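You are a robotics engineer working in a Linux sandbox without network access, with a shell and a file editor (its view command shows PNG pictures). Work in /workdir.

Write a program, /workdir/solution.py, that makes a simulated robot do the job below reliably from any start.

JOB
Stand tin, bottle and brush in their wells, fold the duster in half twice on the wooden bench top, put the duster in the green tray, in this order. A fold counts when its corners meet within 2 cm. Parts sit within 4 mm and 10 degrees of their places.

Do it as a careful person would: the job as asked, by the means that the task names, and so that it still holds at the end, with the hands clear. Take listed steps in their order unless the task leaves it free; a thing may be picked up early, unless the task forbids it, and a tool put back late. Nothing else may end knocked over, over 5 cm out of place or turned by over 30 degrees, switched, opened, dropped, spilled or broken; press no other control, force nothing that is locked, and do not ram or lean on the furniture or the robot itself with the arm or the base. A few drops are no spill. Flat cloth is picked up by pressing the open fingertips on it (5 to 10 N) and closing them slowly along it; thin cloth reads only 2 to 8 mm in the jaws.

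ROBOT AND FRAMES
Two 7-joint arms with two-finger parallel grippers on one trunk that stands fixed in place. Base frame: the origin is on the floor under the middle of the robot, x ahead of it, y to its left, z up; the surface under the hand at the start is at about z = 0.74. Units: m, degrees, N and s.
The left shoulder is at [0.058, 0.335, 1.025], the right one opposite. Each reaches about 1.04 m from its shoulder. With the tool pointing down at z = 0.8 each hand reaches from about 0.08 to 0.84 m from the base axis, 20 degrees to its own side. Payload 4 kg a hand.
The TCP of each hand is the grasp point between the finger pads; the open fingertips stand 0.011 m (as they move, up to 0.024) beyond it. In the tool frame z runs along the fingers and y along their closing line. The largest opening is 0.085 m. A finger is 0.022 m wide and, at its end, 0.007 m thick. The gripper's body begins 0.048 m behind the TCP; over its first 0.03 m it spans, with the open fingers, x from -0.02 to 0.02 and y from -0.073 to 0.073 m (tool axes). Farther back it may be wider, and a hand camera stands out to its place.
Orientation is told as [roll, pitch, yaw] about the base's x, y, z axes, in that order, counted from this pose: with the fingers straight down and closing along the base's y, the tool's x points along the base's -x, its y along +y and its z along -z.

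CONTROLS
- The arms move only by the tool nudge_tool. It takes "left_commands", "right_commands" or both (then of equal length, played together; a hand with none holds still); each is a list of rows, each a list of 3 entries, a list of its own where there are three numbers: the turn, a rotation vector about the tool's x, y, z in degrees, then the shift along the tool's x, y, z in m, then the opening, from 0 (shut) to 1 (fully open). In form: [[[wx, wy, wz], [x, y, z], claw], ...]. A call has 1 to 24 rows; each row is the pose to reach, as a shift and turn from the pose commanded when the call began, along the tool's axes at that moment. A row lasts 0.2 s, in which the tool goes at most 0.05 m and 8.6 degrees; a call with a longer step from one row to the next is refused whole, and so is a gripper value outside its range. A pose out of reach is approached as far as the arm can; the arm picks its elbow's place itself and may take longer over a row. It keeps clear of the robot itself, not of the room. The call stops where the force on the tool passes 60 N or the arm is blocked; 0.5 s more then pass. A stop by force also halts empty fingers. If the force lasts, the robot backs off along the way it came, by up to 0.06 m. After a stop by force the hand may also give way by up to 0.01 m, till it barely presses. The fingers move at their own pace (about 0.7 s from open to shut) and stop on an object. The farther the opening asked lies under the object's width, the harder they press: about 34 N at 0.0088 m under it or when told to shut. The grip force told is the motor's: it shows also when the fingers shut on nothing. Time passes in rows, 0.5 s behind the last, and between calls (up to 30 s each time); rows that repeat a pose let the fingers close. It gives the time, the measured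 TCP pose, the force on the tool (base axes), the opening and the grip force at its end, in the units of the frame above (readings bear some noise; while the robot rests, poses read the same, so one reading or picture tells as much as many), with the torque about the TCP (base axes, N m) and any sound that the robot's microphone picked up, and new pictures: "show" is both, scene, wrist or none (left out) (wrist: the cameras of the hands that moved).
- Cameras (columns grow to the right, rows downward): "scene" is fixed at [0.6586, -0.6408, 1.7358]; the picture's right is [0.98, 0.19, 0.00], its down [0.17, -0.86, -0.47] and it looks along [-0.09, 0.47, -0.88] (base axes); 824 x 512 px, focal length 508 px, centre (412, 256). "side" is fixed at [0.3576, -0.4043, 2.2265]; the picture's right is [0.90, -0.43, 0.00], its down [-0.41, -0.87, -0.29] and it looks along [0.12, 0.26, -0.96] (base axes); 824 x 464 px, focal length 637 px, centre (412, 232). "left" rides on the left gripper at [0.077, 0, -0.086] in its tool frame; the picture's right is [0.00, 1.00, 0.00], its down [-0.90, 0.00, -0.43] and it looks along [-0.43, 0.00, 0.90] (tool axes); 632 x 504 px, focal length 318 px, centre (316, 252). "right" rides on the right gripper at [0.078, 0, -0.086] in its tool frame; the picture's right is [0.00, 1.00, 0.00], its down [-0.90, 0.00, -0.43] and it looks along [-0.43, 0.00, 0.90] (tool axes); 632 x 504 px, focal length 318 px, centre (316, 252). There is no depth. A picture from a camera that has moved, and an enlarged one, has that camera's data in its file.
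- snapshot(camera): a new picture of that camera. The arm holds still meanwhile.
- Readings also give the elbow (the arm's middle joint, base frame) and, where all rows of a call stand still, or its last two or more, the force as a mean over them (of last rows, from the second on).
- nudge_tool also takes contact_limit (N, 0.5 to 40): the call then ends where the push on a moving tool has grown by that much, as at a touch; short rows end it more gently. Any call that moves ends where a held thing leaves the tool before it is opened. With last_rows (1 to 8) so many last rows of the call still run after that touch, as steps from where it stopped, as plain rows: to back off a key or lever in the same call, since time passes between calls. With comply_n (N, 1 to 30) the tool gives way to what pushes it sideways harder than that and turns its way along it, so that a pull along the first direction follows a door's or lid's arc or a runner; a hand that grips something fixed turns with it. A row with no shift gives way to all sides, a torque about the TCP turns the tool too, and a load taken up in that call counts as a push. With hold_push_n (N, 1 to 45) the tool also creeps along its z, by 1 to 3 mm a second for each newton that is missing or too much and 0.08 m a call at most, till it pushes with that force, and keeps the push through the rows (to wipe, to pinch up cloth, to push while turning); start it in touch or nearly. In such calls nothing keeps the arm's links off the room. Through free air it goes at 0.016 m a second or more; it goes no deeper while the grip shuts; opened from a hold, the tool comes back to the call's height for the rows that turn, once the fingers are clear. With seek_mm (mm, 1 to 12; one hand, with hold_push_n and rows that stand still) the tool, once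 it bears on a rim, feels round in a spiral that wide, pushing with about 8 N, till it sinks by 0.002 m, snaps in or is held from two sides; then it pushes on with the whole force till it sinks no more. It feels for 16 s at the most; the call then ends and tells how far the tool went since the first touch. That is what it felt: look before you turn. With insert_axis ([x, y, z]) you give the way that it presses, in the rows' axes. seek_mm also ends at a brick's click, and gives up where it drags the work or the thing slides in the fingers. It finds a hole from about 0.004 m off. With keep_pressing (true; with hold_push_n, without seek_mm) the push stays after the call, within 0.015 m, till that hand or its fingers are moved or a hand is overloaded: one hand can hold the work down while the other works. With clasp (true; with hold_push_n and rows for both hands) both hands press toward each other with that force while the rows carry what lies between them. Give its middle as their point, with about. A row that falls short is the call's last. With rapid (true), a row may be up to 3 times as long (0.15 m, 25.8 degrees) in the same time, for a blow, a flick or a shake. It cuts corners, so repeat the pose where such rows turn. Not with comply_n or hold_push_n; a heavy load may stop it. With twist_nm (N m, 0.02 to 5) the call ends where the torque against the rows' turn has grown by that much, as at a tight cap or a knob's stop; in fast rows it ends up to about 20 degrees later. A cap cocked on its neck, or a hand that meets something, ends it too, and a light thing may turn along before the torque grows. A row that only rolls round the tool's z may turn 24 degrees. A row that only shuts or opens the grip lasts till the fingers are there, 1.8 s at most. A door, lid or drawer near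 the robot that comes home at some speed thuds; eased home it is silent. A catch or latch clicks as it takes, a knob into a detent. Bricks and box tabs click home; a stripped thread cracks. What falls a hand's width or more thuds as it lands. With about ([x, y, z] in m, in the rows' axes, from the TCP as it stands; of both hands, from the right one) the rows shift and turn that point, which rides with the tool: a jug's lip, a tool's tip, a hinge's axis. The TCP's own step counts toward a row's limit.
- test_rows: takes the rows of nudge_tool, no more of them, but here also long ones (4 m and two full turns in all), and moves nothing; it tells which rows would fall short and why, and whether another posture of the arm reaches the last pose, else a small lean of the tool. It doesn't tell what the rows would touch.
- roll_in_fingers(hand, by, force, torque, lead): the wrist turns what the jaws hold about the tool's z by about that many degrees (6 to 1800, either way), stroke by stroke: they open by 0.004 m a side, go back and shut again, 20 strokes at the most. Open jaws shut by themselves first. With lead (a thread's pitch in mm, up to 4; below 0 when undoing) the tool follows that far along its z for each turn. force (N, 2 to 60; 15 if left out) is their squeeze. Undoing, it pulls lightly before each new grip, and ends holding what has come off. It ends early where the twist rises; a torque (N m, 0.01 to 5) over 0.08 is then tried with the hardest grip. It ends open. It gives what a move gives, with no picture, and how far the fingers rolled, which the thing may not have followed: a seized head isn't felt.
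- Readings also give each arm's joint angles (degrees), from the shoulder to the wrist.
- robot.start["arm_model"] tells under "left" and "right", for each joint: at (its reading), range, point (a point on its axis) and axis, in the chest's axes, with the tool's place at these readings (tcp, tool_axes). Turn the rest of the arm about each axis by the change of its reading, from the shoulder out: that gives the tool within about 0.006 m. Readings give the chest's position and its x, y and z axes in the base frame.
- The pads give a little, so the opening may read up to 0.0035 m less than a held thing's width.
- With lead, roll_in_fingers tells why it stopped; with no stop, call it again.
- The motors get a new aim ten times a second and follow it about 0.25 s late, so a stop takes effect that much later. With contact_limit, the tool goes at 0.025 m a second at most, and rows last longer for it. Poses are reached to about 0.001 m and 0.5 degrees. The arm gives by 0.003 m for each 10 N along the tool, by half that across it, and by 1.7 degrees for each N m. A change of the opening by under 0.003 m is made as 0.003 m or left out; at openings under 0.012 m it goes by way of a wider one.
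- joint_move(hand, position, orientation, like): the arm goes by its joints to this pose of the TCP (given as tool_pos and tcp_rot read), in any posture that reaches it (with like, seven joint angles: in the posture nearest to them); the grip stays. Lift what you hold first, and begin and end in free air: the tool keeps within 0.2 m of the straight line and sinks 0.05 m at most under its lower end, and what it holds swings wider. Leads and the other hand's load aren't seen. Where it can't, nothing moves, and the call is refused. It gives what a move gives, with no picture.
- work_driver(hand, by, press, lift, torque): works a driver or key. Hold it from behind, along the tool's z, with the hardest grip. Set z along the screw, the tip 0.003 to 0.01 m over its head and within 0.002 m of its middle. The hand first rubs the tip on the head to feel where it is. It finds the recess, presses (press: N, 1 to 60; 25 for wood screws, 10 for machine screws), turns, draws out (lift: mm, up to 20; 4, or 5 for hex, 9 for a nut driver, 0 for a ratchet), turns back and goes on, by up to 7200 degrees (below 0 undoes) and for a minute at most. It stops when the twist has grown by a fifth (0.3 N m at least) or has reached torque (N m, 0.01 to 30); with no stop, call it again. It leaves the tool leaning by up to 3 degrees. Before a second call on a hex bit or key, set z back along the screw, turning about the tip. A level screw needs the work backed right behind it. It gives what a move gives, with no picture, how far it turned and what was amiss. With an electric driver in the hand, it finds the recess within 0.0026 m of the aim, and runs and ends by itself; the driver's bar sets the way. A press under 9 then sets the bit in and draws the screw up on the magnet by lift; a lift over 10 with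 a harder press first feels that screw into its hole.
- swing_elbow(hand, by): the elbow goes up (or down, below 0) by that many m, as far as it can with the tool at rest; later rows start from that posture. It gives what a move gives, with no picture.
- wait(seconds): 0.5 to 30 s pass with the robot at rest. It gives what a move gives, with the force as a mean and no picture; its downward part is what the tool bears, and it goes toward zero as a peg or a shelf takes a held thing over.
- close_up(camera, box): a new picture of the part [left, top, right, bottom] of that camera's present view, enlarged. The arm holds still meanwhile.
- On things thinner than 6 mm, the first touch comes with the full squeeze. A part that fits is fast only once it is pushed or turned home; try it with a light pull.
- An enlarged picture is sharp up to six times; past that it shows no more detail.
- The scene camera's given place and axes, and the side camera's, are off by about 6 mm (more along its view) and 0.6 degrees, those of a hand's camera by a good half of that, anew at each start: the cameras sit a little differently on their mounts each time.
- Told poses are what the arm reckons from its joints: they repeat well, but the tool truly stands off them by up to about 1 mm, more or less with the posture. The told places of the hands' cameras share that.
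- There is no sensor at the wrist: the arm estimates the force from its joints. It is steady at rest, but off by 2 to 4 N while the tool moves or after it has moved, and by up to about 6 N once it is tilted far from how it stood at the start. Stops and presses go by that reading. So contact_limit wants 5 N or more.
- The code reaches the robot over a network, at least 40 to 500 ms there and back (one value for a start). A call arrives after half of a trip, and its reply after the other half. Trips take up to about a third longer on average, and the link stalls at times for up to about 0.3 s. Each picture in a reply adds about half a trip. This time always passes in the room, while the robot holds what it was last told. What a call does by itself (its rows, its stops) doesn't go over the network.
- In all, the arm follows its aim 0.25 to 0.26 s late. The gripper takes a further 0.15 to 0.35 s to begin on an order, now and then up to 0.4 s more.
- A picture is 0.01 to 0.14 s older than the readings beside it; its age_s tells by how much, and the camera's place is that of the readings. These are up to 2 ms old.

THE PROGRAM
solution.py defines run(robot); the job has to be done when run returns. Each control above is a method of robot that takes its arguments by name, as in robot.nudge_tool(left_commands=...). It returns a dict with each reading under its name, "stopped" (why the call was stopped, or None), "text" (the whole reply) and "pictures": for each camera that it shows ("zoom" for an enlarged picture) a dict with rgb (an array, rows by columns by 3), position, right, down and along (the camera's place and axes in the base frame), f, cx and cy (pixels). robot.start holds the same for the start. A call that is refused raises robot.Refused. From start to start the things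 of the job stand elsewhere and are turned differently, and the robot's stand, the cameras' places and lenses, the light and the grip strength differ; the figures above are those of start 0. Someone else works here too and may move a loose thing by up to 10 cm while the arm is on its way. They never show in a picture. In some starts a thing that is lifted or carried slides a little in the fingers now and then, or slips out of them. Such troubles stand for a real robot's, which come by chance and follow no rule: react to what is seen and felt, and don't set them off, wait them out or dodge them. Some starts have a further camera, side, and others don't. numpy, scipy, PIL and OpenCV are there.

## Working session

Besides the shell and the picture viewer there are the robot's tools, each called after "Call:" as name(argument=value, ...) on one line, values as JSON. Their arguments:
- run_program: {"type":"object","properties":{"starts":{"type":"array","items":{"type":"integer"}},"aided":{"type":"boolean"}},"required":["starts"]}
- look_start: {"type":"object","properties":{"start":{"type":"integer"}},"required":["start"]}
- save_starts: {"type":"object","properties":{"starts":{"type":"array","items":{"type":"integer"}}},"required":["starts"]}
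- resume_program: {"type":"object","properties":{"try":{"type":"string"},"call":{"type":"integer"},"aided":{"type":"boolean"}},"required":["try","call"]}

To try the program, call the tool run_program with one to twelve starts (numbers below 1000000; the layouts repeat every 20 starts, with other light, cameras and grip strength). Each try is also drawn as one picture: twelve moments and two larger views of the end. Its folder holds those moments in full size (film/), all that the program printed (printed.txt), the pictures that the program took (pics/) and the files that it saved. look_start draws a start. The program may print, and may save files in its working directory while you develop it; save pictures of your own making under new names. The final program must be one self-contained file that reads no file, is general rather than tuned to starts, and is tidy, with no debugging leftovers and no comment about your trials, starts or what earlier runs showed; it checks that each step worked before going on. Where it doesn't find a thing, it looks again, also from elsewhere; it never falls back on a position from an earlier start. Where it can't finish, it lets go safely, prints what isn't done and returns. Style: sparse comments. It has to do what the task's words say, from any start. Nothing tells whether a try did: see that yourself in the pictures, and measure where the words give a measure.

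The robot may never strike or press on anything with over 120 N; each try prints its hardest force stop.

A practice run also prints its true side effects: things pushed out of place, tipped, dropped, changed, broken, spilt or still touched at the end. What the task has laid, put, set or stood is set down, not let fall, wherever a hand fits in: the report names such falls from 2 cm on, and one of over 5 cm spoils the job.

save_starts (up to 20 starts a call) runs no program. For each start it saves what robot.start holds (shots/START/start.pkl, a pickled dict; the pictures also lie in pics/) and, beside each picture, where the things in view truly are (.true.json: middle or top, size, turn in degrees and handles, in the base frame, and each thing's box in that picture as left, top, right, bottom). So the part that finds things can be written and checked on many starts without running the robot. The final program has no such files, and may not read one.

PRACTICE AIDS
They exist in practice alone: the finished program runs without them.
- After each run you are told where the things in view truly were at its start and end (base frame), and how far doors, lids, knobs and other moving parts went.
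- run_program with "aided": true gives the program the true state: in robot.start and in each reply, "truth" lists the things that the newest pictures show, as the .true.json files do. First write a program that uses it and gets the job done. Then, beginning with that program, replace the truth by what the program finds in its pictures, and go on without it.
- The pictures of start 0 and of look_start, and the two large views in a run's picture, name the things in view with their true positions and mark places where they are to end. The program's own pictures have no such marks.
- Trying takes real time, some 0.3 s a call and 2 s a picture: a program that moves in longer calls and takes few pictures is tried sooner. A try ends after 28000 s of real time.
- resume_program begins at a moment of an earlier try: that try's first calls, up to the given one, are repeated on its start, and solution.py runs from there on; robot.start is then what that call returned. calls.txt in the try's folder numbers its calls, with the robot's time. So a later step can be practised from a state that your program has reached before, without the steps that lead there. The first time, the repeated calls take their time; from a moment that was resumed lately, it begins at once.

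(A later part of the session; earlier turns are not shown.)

View /workdir/v/m.png

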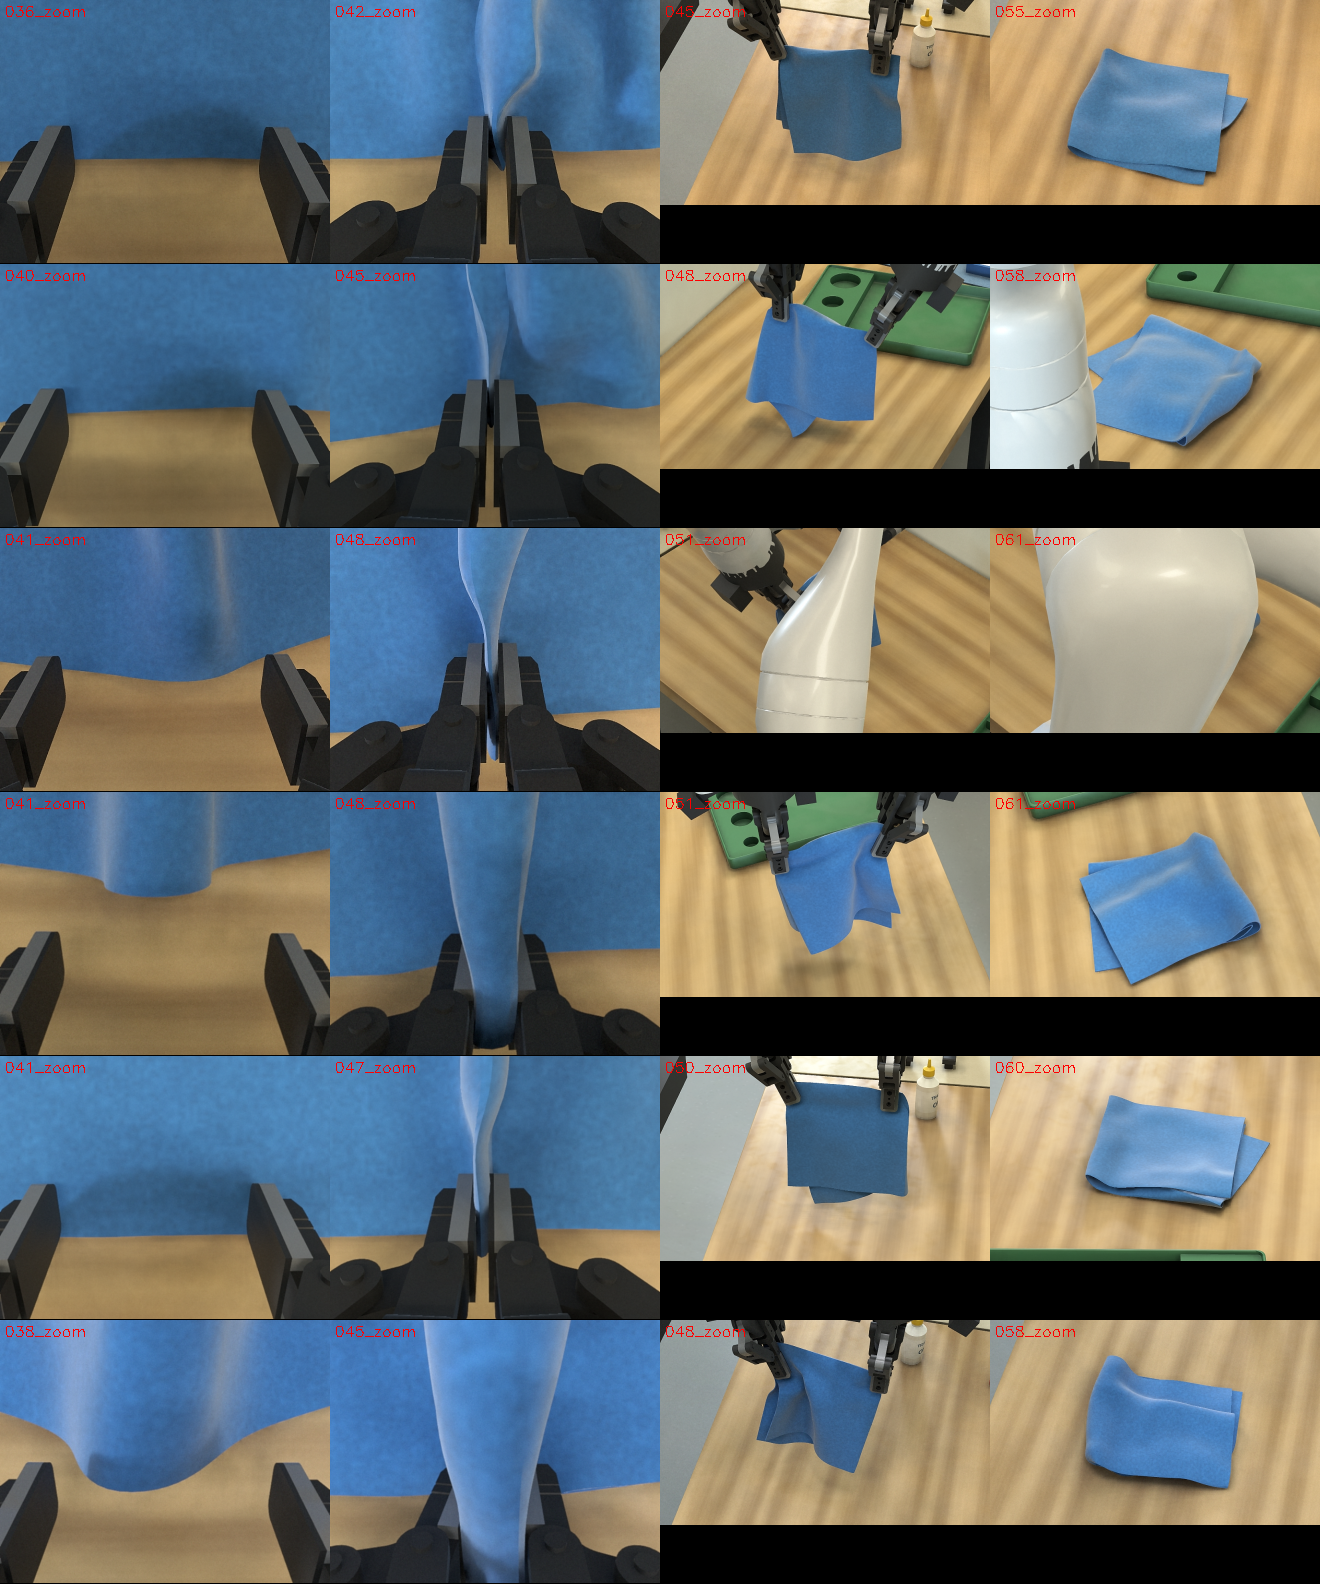

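```bash
cd /workdir; ls; ls dev; wc -l dev/*.py; cat mk.sh lg.sh; cat dev/m.py
```

```text
__pycache__
bundle.pkl
dev
ds.py
dump.py
lay.py
ld.py
lg.sh
mk.sh
mkres.py
mont.py
mounts.pkl
pad0.pkl
pics
rep.sh
rr.sh
runs
shots
show.sh
solution.py
start0
t1.py
t10.py
t11.py
t12.py
t13.py
t14.py
t15.py
t16.py
t2.py
t3.py
t4.py
t5.py
t6.py
t7.py
t8.py
t9.py
tools.py
v
base.py
c.py
c_corner.py
c_old.py
d.py
e1.py
e10.py
e11.py
e12.py
e13.py
e2.py
e3.py
e4.py
e5.py
e6.py
e7.py
e8.py
e9.py
f.py
j.py
m.py
r1.py
r2.py
r3.py
r4.py
r5.py
res.py
v.py
x.py
   113 dev/base.py
   162 dev/c.py
   183 dev/c_corner.py
   185 dev/c_old.py
    58 dev/d.py
    25 dev/e1.py
    38 dev/e10.py
    39 dev/e11.py
    28 dev/e12.py
    30 dev/e13.py
    19 dev/e2.py
    41 dev/e3.py
    39 dev/e4.py
    40 dev/e5.py
    27 dev/e6.py
    23 dev/e7.py
    17 dev/e8.py
    26 dev/e9.py
   252 dev/f.py
   401 dev/j.py
   144 dev/m.py
     8 dev/r1.py
     8 dev/r2.py
    22 dev/r3.py
     9 dev/r4.py
     8 dev/r5.py
     9 dev/res.py
   121 dev/v.py
   119 dev/x.py
  2194 total
#!/bin/bash
cd /workdir; cat "$@" > solution.py; python3 -m py_compile solution.py
#!/bin/bash
# logs of the newest run
cd /workdir; date; n=$(ls runs | tail -1 | cut -d_ -f1)
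for d in $(ls -d runs/${n}_start* | sort -t t -k3 -n); do echo == $d; grep -v -e '^  ' -e '^$' -e Traceback "${@}" $d/log.txt | cut -c1-420; done
from functools import cached_property
from itertools import product

import cv2
import numpy as np
from scipy.ndimage import binary_fill_holes, binary_opening, label
from scipy.optimize import least_squares, minimize
from scipy.spatial.transform import Rotation

X, Y, Z = np.eye(3)
DOWN = np.diag([-1.0, 1.0, -1.0])
HANDS = ('left', 'right')
SIGN = {'left': 1, 'right': -1}
JAWS = 0.085
BENCH = 0.74
SIDE = 0.315
SAFE = 0.89
HOVER = 0.1
TOP_SIZE = np.array([0.472, 0.848])


def unit(v):
    v = np.asarray(v, float)
    return v / np.linalg.norm(v)


def heading(degrees):
    return np.array([np.cos(np.radians(degrees)), np.sin(np.radians(degrees)), 0.0])


def bearing(v):
    return float(np.degrees(np.arctan2(v[1], v[0])))


def wrap(degrees, period=360):
    return (degrees + period / 2) % period - period / 2


def at(p, z):
    return np.array([p[0], p[1], z], float)


def spin(rotvec):
    return Rotation.from_rotvec(rotvec, degrees=True).as_matrix()


def azimuth(hand, p):
    return bearing(np.asarray(p) - [0.06, 0.33 * SIGN[hand], 0])


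class Pose:
    """A hand's place, its yaw, the lean of its fingers (degrees, toward a level direction) and its opening."""
    FIELDS = ('p', 'yaw', 'lean', 'gap')

    def __init__(self, p, yaw, lean=(0, 0, 0), gap=JAWS):
        self.p, self.yaw, self.lean, self.gap = np.array(p, float), yaw, np.array(lean, float), gap

    def but(self, **changes):
        return Pose(**{**{k: getattr(self, k) for k in self.FIELDS}, **changes})

    def moved(self, shift):
        return self.but(p=self.p + shift)

    def backed(self, distance):
        return self.moved(-distance * self.axes[:, 2])

    def toward(self, other, t):
        return Pose(*(getattr(self, k) * (1 - t) + getattr(other, k) * t for k in self.FIELDS))

    @cached_property
    def axes(self):
        return spin(np.cross(self.lean, Z)) @ spin(Z * self.yaw) @ DOWN


class Arms:
    def __init__(self, robot):
        self.robot = robot
        self.state = dict(robot.start)
        self.gap = {h: JAWS if self.state[h + '_gripper_force'] < 5 else 0.0 for h in HANDS}

    def call(self, name, **arguments):
        reply = getattr(self.robot, name)(**arguments)
        self.state.update(reply)
        return reply

    def width(self, hand):
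        return self.state[hand + '_width']

    def pose(self, hand):
        p = np.array(self.state[hand + '_tool_pos'])
        axes = Rotation.from_euler('xyz', self.state[hand + '_tcp_rot'], degrees=True).as_matrix() @ DOWN
        level = at(axes[:, 2], 0)
        size = np.linalg.norm(level)
        lean = level / max(size, 1e-9) * np.degrees(np.arctan2(size, -axes[2, 2]))
        yaw = bearing(-(spin(np.cross(lean, Z)).T @ axes)[:, 0])
        rough = azimuth(hand, p) + SIGN[hand] * (180 - self.state[hand + '_joint angles'][6])
        return Pose(p, rough + wrap(yaw - rough), lean, self.gap[hand])

    def is_at(self, hand, pose):
        now = self.pose(hand)
        return np.linalg.norm(now.p - pose.p) < 0.01 and np.linalg.norm(now.axes - pose.axes) < 0.1

    def trace(self, start, poses, step=0.045, turn=8.0):
        rows = []
        for end in poses:
            angle = abs(end.yaw - start.yaw) + np.linalg.norm(end.lean - start.lean)
            count = max(1, int(np.ceil(max(np.linalg.norm(end.p - start.p) / step, angle / turn))))
            rows += [start.toward(end, (i + 1) / count) for i in range(count)]
            start = end
        return rows

    def commands(self, hand, rows):
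        now = self.pose(hand)
        back = now.axes.T
        return [[Rotation.from_matrix(back @ row.axes).as_rotvec(degrees=True).tolist(),
                 (back @ (row.p - now.p)).tolist(), float(np.clip(row.gap / JAWS, 0, 1))] for row in rows]

    def play(self, tracks, **options):
        count = max(map(len, tracks.values()))
        tracks = {h: rows + rows[-1:] * (count - len(rows)) for h, rows in tracks.items()}
        for first in range(0, count, 24):
            part = {h: rows[first:first + 24] for h, rows in tracks.items()}
            commands = {h + '_commands': self.commands(h, rows) for h, rows in part.items()}
            self.gap.update({h: rows[-1].gap for h, rows in part.items()})
            stopped = self.call('nudge_tool', **commands, **options)['stopped']
            if stopped:
                return stopped
        return None

    def move(self, hand, *poses, step=0.045, turn=8.0, **options):
        return self.play({hand: self.trace(self.pose(hand), poses, step, turn)}, **options)

    def move_both(self, *pairs, step=0.045):
        tracks = {h: [] for h in HANDS}
        last = {h: self.pose(h) for h in HANDS}
        for pair in pairs:
            count = max(len(self.trace(last[h], [pair[h]], step)) for h in HANDS)
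            for h in HANDS:
                tracks[h] += [last[h].toward(pair[h], (i + 1) / count) for i in range(count)]
            last = pair
        return self.play(tracks)

    def snap(self, camera):
        return self.call('snapshot', camera=camera)['pictures'][camera]
```

```bash
cd /workdir; cat dev/v.py dev/f.py
```

```text
class View:
    """A picture with its camera's true place and its pixels sorted by colour."""

    def __init__(self, picture, mount=np.zeros(6), gains=1.0):
        axes = np.array([picture[k] for k in ('right', 'down', 'along')]).T
        self.place = picture['position'] + axes @ mount[:3]
        self.axes = axes @ spin(mount[3:])
        self.focal = picture['f']
        self.centre = np.array([picture['cx'], picture['cy']]) - 0.5
        self.raw, self.gains, self.numbered = picture['rgb'], gains, {}

    @cached_property
    def rgb(self):
        return cv2.GaussianBlur(self.raw.astype(np.float32), (0, 0), 0.7) * np.float32(self.gains)

    @cached_property
    def colours(self):
        hue, sat, value = cv2.split(cv2.cvtColor(self.rgb, cv2.COLOR_RGB2HSV))
        lit = value > 40
        green = (value > 20) & (hue > 70) & (hue < 170) & (sat > 0.2)
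        grey = (sat < 0.38) & ~green
        return {'red': lit & (abs(wrap(hue)) < 15) & (sat > 0.45),
                'orange': lit & (hue > 16) & (hue < np.where(sat > 0.68, 33, 28.5)) & (sat > 0.6),
                'wood': lit & (hue > 27) & (hue < 38) & (sat > 0.39) & (sat < 0.62),
                'yellow': lit & (hue > 37.5) & (hue < 64) & (sat > 0.57),
                'blue': lit & (hue > 185) & (hue < 250) & (sat > 0.15),
                'glare': (value > 150) & (grey | (abs(wrap(hue)) < 24)),
                'dark': grey & (value < 125), 'green': green, 'grey': grey}

    def patches(self, colour):
        """Numbered patches of a colour, lettering filled in, but for those that the picture's edge cuts."""
        if colour not in self.numbered:
            numbers, _ = label(binary_fill_holes(binary_opening(self.colours[colour], np.ones((2, 2)))))
            cut = np.r_[numbers[0], numbers[-1], numbers[:, 0], numbers[:, -1]]
            self.numbered[colour] = numbers * ~np.isin(numbers, cut)
        return self.numbered[colour]

    def has(self, colour, pixels):
        return sample(np.float32(self.colours[colour]), pixels) > 0.5

    def project(self, points):
        local = (np.asarray(points) - self.place) @ self.axes
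        return local[..., :2] / np.maximum(local[..., 2:], 1e-3) * self.focal + self.centre

    def onto(self, pixels, z):
        flat = (np.asarray(pixels) - self.centre) / self.focal
        rays = flat @ self.axes[:, :2].T + self.axes[:, 2]
        return self.place + rays * (z - self.place[2]) / np.minimum(rays[..., 2:], -1e-3)

    def covers(self, pixels):
        return ((pixels > 2) & (pixels < np.array(self.raw.shape[1::-1]) - 3)).all(-1)

    def contrast(self, edges, offsets):
        """Colour change across projected edge pieces, at offsets along their normals."""
        along = edges[:, 1] - edges[:, 0]
        normals = along[:, ::-1] * [1, -1] / (np.linalg.norm(along, axis=1, keepdims=True) + 1e-9)
        spots = edges.mean(1)[:, None] + normals[:, None] * offsets[:, None]
        step = sample(self.rgb, spots + normals[:, None] * 0.7) - sample(self.rgb, spots - normals[:, None] * 0.7)
        return np.linalg.norm(step, axis=2) * self.covers(spots), normals


def sample(image, pixels):
    pixels = np.float32(pixels)
    return cv2.remap(image, pixels[..., 0], pixels[..., 1], cv2.INTER_LINEAR)


def pieces(start, end, count):
    points = np.linspace(start, end, count + 1)
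    return np.stack([points[:-1], points[1:]], 1)


def ring(radius, z, count=24):
    angles = np.linspace(0, 2 * np.pi, count + 1)
    return np.stack([radius * np.cos(angles), radius * np.sin(angles), np.full(count + 1, z)], 1)


def fit_edges(view, edges, guess, spread, spans):
    """Move a model's projected edges onto those of the picture; also gives which pieces found theirs."""
    found = guess
    for span in spans:
        offsets = np.arange(-span, span + 0.1, 0.25)
        now = edges(found)
        strength, normals = view.contrast(now, offsets)
        peak = (strength * np.exp(-(offsets / span) ** 2 / 2)).argmax(1)
        top = strength[np.arange(len(peak)), peak]
        near = np.maximum(strength - 0.7 * top[:, None], 0) * (abs(offsets - offsets[peak][:, None]) < 1.6)
        target = now.mean(1) + normals * ((near @ offsets) / (near.sum(1) + 1e-9))[:, None]
        weight = np.clip(top / 12 - 0.3, 0, 1)

        def misses(params):
            return np.r_[((edges(params).mean(1) - target) * normals).sum(1) * weight, 0.2 * (params - guess) / spread]

        result = least_squares(misses, found, loss='cauchy', f_scale=span / 5, x_scale=spread)
        found = result.x
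    return found, (weight > 0.3) & (abs(result.fun[:len(weight)]) < 0.8 * weight)


def pad_edges(width):
    one = np.concatenate([pieces([9.6, 7.7, 6], [9.7, 7.7, -23], 12), pieces([9.6, 2.5, 6], [9.9, 2.3, -23], 10),
                          pieces([9.6, 7.2, 9.15], [9.6, 3, 9.15], 6), pieces([9.8, 7.2, -25.85], [9.8, 3, -25.85], 6),
                          pieces([-12.5, 0.9, -25], [-12.3, 0.8, 4], 14), pieces([6, 0.8, 12.1], [-6, 0.8, 12.1], 8)])
    one = one / 1000 + [0, width / 2, 0]
    return np.concatenate([one, one * [1, -1, 1]])


def camera_mount(picture, pose, width):
    """How far a hand's camera sits off its told place, from where it sees the open finger pads."""
    pads = pose.p + pad_edges(width) @ pose.axes.T
    told = View(picture)

    def score(shift):
        strength, _ = told.contrast(told.project(pads - told.axes @ shift), np.array([-1.5, 0, 1.5]))
        return np.sqrt(strength.max(1)).sum()

    steps = np.arange(-6, 7) * 0.0015
    shift = max(product(steps, steps, steps * 2), key=score)
    mount, _ = fit_edges(told, lambda m: View(picture, m).project(pads), np.r_[shift, 0, 0, 0],
                         np.repeat([0.004, 0.15], 3), (4, 3, 2, 2))
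    return mount


def white_balance(view):
    """Channel gains that give the wood its standard colour."""
    grid = np.stack(np.meshgrid(np.arange(0.39, 0.68, 0.005), np.arange(-0.33, 0.28, 0.005), BENCH), -1)[:, :, 0]
    colours = sample(view.rgb, view.project(grid)).reshape(-1, 3)
    red, green, blue = colours.T
    wood = (red > 70) & (red > green) & (green > 1.15 * blue) & (blue > 0.3 * red)
    return np.array([200, 155, 100]) / np.median(colours[wood], 0) if wood.sum() > 100 else 1.0


def best_rectangle(votes, size, z, yaws):
    """Centre and yaw of the level rectangle that holds most votes; votes are pairs of a view and an image."""
    cell = 0.004
    span = np.arange(-160, 161) * cell
    flat = np.stack(np.meshgrid(span, span, 0), -1)[:, :, 0]
    best = (-np.inf,)
    for yaw in yaws:
        grid = flat @ spin(Z * yaw).T + [0.53, -0.03, z]
        plan = sum(sample(np.float32(image), view.project(grid)) for view, image in votes)
        total = cv2.boxFilter(plan, -1, tuple(int(s / cell / 2) * 2 + 1 for s in size), normalize=False,
                              borderType=cv2.BORDER_CONSTANT)
        if total.max() > best[0]:
            best = total.max(), grid.reshape(-1, 3)[total.argmax()], yaw
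    return best[1:]


def find_bench(views):
    votes = [(v, v.colours['wood'] - 0.5 * (v.colours['grey'] & (v.rgb[..., 1] > 110))) for v in views]
    centre, _ = best_rectangle(votes, TOP_SIZE, BENCH, [0])
    return centre[:2] - TOP_SIZE / 2, centre[:2] + TOP_SIZE / 2


class Tray:
    HALF = np.array([0.1425, 0.1005])
    FLOOR, DECK, RIM = 0.004, 0.02, 0.0247

    def __init__(self, x, y, yaw):
        self.origin, self.yaw, self.axes = np.array([x, y, BENCH]), yaw, spin(Z * yaw)

    def point(self, local):
        return self.origin + np.asarray(local) @ self.axes.T

    def local(self, points):
        return (np.asarray(points) - self.origin) @ self.axes

    def well(self, item):
        return self.point([0.1019, item.well, self.FLOOR])

    @property
    def middle(self):
        return self.point([-0.04, 0, self.FLOOR])

    def outline(self, eye, margin=0.0):
        """The four sides as seen from eye, in the tray's axes."""
        sides = []
        for axis, side in product((0, 1), (1, -1)):
            ends = np.zeros((2, 3))
            ends[:, axis] = side * (self.HALF[axis] + margin)
            ends[:, 1 - axis] = np.array([1, -1]) * (self.HALF[1 - axis] - 0.008)
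            ends[:, 2] = 0 if side * self.local(eye)[axis] > self.HALF[axis] else self.RIM
            sides.append(pieces(*ends, 28))
        return np.array(sides)

    def deck_edges(self, empty):
        rims = [ring(item.radius + 0.001, self.DECK) + [0.1019, item.well, 0] for item in empty]
        parts = [np.stack([rim[:-1], rim[1:]], 1) for rim in rims]
        return np.concatenate(parts + [pieces([0.0621, -0.09, self.DECK], [0.0621, 0.09, self.DECK], 16)])

    def shows_in(self, view):
        """Whether the green in a picture ends at this outline, on two sides that meet at least."""
        inside, outside = (view.project(self.point(self.outline(view.place, d).mean(2))) for d in (-0.005, 0.005))
        right = (view.has('green', inside) & ~view.has('green', outside) & ~view.has('dark', outside)).sum(1)
        wrong = (view.has('wood', inside) | view.has('green', outside)).sum(1)
        return min(right[:2].max(), right[2:].max()) > 2 and (wrong < 2.5 + 0.2 * right).all()


def fit_tray(view, guess, empty, spans):
    """The tray moved onto the picture's edges, and the share of the deck's edges that were found."""
    deck = guess.deck_edges(empty)
    model = np.concatenate([deck, *guess.outline(view.place)])
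    found, hits = fit_edges(view, lambda p: view.project(Tray(*p).point(model)), np.r_[guess.origin[:2], guess.yaw],
                            np.array([0.01, 0.01, 3]), spans)
    tray = Tray(*found)
    seen = view.has('green', view.project(tray.point(deck.mean(1)))[None])[0]
    return tray, (hits[:len(deck)] & seen).sum() / max(seen.sum(), 12)


def find_tray(view, empty, guess=None):
    if guess is not None:
        tray, _ = fit_tray(view, guess, empty, (7, 4, 2, 2))
        if tray.shows_in(view):
            return tray
    votes = [(view, 1.0 * view.colours['green'] - view.colours['wood'])]
    centre, yaw = best_rectangle(votes, Tray.HALF * 2 + 0.004, BENCH + 0.018, range(0, 180, 3))
    fits = [fit_tray(view, Tray(*centre[:2], yaw + turn), empty, (9, 6, 4, 2, 2)) for turn in (0, 180)]
    tray, quality = max(fits, key=lambda fit: fit[1])
    return tray if quality > 0.6 and tray.shows_in(view) else None


class Shape:
    """A round body known by one colour; its slices are radius and height in mm, twice, and a colour."""

    def __init__(self, colour, slices):
        self.colour = colour
        self.rings = np.array([np.r_[ring(r0, z0), ring(r1, z1)] for r0, z0, r1, z1, _ in slices]) / 1000
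        self.marks = [{colour: 1, 'grey': 2, None: 3}[s[4]] for s in slices]
        self.radius, self.height = self.rings[..., 0].max(), self.rings[..., 2].max()
        self.mark_height = np.mean([r[:, 2] for r, mark in zip(self.rings, self.marks) if mark == 1][-1])

    def outline(self, view, foot, axis, sunk):
        side = unit(np.cross(axis, X if axis[2] > 0.5 else Z))
        return view.project(np.maximum(self.rings, [-1, -1, sunk]) @ [side, np.cross(axis, side), axis] + foot)

    def fit(self, view, placing, guess, steps, sunk=0.0):
        """Move the drawn body onto its colours in the picture; placing turns parameters into foot and axis."""
        pixels = self.outline(view, *placing(guess), sunk).reshape(-1, 2)
        if not view.covers(pixels.mean(0)):
            return (0, *placing(guess))
        margin = 0.02 * view.focal / np.linalg.norm(placing(guess)[0] - view.place)
        corner = pixels.min(0) - margin
        size = np.minimum(np.ptp(pixels, axis=0) + 2 * margin, 600)
        zoom = 220 / size.max()
        grid = np.stack(np.meshgrid(*(np.arange(int(s * zoom) + 1) / zoom for s in size)), -1) + corner
        own = sample(np.float32(view.patches(self.colour) > 0), grid)
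        grey = sample(np.float32(view.colours['grey']), grid)
        lit = np.maximum(own, 0.8 * sample(np.float32(view.colours['glare']), grid)) if self.colour == 'red' else own
        total = own.sum()

        def mismatch(params):
            foot, axis = placing(guess + params * steps)
            slices = np.int32(((self.outline(view, foot, axis, sunk) - corner) * zoom).clip(-1e4, 1e4) * 16)
            order = 1 if (view.place - foot) @ axis > self.height / 2 else -1
            image = np.zeros(own.shape, np.uint8)
            for points, mark in zip(slices[::order], self.marks[::order]):
                cv2.fillConvexPoly(image, cv2.convexHull(points), mark, shift=4)
            mine, pale = image == 1, image == 2
            shared = own[mine].sum()
            overlap = min(lit[mine].sum(), 5 * shared) / (mine.sum() + total - shared + 1)
            overlap *= ((slices > 0) & (slices < size * zoom * 16)).all(-1).mean()
            return 1 - overlap * (0.6 + 0.4 * (grey[pale].mean() if pale.any() else 1))

        count = len(guess)
        best = minimize(mismatch, np.zeros(count), method='Nelder-Mead', options={
            'initial_simplex': np.r_[np.zeros((1, count)), np.eye(count)], 'xatol': 0.03, 'fatol': 0.002})
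        foot, axis = placing(guess + best.x * steps)
        return (1 - best.fun) * (view.covers(self.outline(view, foot, axis, sunk)).mean() > 0.97), foot, axis

    def fit_standing(self, view, foot, sunk=0.0):
        return self.fit(view, lambda p: (at(p, foot[2]), Z), foot[:2], 0.003, sunk)

    def fit_lying(self, view, spot, turn):
        def placing(p):
            return at(p, spot[2]) - heading(p[2]) * self.mark_height, heading(p[2])

        return self.fit(view, placing, np.r_[spot[:2], turn], np.array([0.003, 0.003, 20]))


class Item(Shape):
    """A thing for a well. tip is how high the fingertips grip it, crown what it looks like from right above."""

    def __init__(self, name, colour, slices, well, tip, crown=None):
        super().__init__(colour, slices)
        self.name, self.well, self.tip, self.crown = name, well, tip, crown
        self.foot, self.axis = None, Z

    def distance(self, points):
        along = (points - self.foot) @ self.axis
        across = np.linalg.norm(points - self.foot - along[:, None] * self.axis, axis=1)
        beside = across[:, None] - self.rings[..., 0].max(1)
        beyond = np.maximum(along[:, None] - self.rings[..., 2].max(1), -along[:, None])
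        return np.hypot(np.maximum(beside, 0), np.maximum(beyond, 0)).min(1)

    @property
    def upright(self):
        return self.axis[2] > 0.9

    def confirm(self, view, foot, sunk=0.0):
        return max((shape.fit_standing(view, foot, sunk) for shape in (self, self.crown) if shape), key=lambda f: f[0])

    def find(self, view, ground, may_lie):
        """The best match in a picture, standing or lying: its score, foot and axis. ground gives heights."""
        numbers = view.patches(self.colour)
        areas = np.bincount(numbers.ravel())
        fits = [self.confirm(view, self.foot) if self.foot is not None and self.upright else (0, None, Z)]
        for number in 1 + np.argsort(-areas[1:])[:4]:
            if areas[number] < 15 or max(fit[0] for fit in fits) > 0.72:
                break
            pixel = np.argwhere(numbers == number).mean(0)[::-1]
            spot = view.onto(pixel, BENCH + self.mark_height)
            z = ground(spot) or ground(view.onto(pixel, BENCH + self.radius))
            if z is None:
                continue
            fits.append(self.fit_standing(view, at(view.onto(pixel, z + self.mark_height), z)))
            if may_lie and fits[-1][0] < 0.72:
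                fits += [self.fit_lying(view, view.onto(pixel, z + self.radius), turn) for turn in range(0, 360, 45)]
        fits = [fit for fit in fits if not fit[0] or ground(fit[1] + fit[2] * self.height / 2)]
        return max(fits, key=lambda fit: fit[0] + 0.08 * fit[2][2], default=(0, None, Z))


def job_items():
    tin = [(24.5, 0, 24.5, 28, 'red'), (25, 28, 25, 36, None), (25, 36, 24.5, 36.7, 'grey'), (22.8, 37, 22.8, 37, 'red')]
    bottle = [(17, 0, 17, 58, 'grey'), (17, 58, 8, 69, 'grey'), (3, 83, 1.5, 98, 'yellow'), (9, 72, 9, 82, 'yellow')]
    brush = [(11, 0, 11, 30, 'orange'), (11, 30, 8.7, 51, 'orange'), (10, 51, 10, 65, None), (10, 65, 10.2, 86, 'grey')]
    return [Item('tin', 'red', tin, -0.0618, 0.020), Item('bottle', 'yellow', bottle, 0.0102, 0.033),
            Item('brush', 'orange', brush, 0.0702, 0.023, Shape('dark', [(10, 65, 10.2, 86, 'dark')]))]


class Cloth:
    """The duster's outline on a level surface: its four corners, anticlockwise from the near left one."""

    def __init__(self, outline, z):
        (x, y), size, turn = cv2.minAreaRect(np.float32(outline[:, :2]))
        self.yaw = wrap(turn, 90)
        self.size = np.array(size if abs(wrap(turn - self.yaw, 180)) < 45 else size[::-1])
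        self.centre, self.axes = np.array([x, y, z]), spin(Z * self.yaw)
        local = (outline - self.centre) @ self.axes
        self.corners = outline[[(local[:, :2] @ way).argmax() for way in ((-1, 1), (-1, -1), (1, -1), (1, 1))]]
        self.fill = cv2.contourArea(np.float32(outline[:, :2])) / self.size.prod()
        self.outline = outline

    def side(self, index):
        return self.corners[index % 4], self.corners[(index + 1) % 4]

    def edge(self, start, way):
        """Where a line from start meets the outline."""
        offsets = self.outline - start
        close = (abs(offsets @ np.cross(way, Z)) < 0.025) & (offsets @ way > 0)
        return start + way * np.median(offsets[close] @ way)

    def still_lies(self, view):
        """Whether a picture shows blue just inside this outline and none just outside it."""
        outward = self.outline - self.centre
        outward /= np.linalg.norm(outward, axis=1, keepdims=True)
        inside, outside = (view.project(self.outline + outward * d)[None] for d in (-0.008, 0.008))
        wrong = view.has('wood', inside) | view.has('blue', outside)
        return wrong.sum() < 0.25 * (view.has('blue', inside) & view.has('wood', outside)).sum()


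def find_cloth(view, ground, z):
    """The duster, if it is wholly in view."""
    rows, columns = np.indices(view.raw.shape[:2])
    blue = view.colours['blue'] & ground(view.onto(np.stack([columns, rows], -1), z))
    contours, _ = cv2.findContours(np.uint8(binary_opening(blue, np.ones((3, 3)))), cv2.RETR_EXTERNAL,
                                   cv2.CHAIN_APPROX_NONE)
    if not contours:
        return None
    pixels = max(contours, key=cv2.contourArea)[:, 0]
    hidden = cv2.dilate(np.uint8(binary_opening(view.colours['dark'], np.ones((7, 7)))), np.ones((7, 7)))
    if len(pixels) < 100 or not view.covers(pixels).all() or hidden[pixels[:, 1], pixels[:, 0]].mean() > 0.04:
        return None
    return Cloth(view.onto(pixels, z), z)
```

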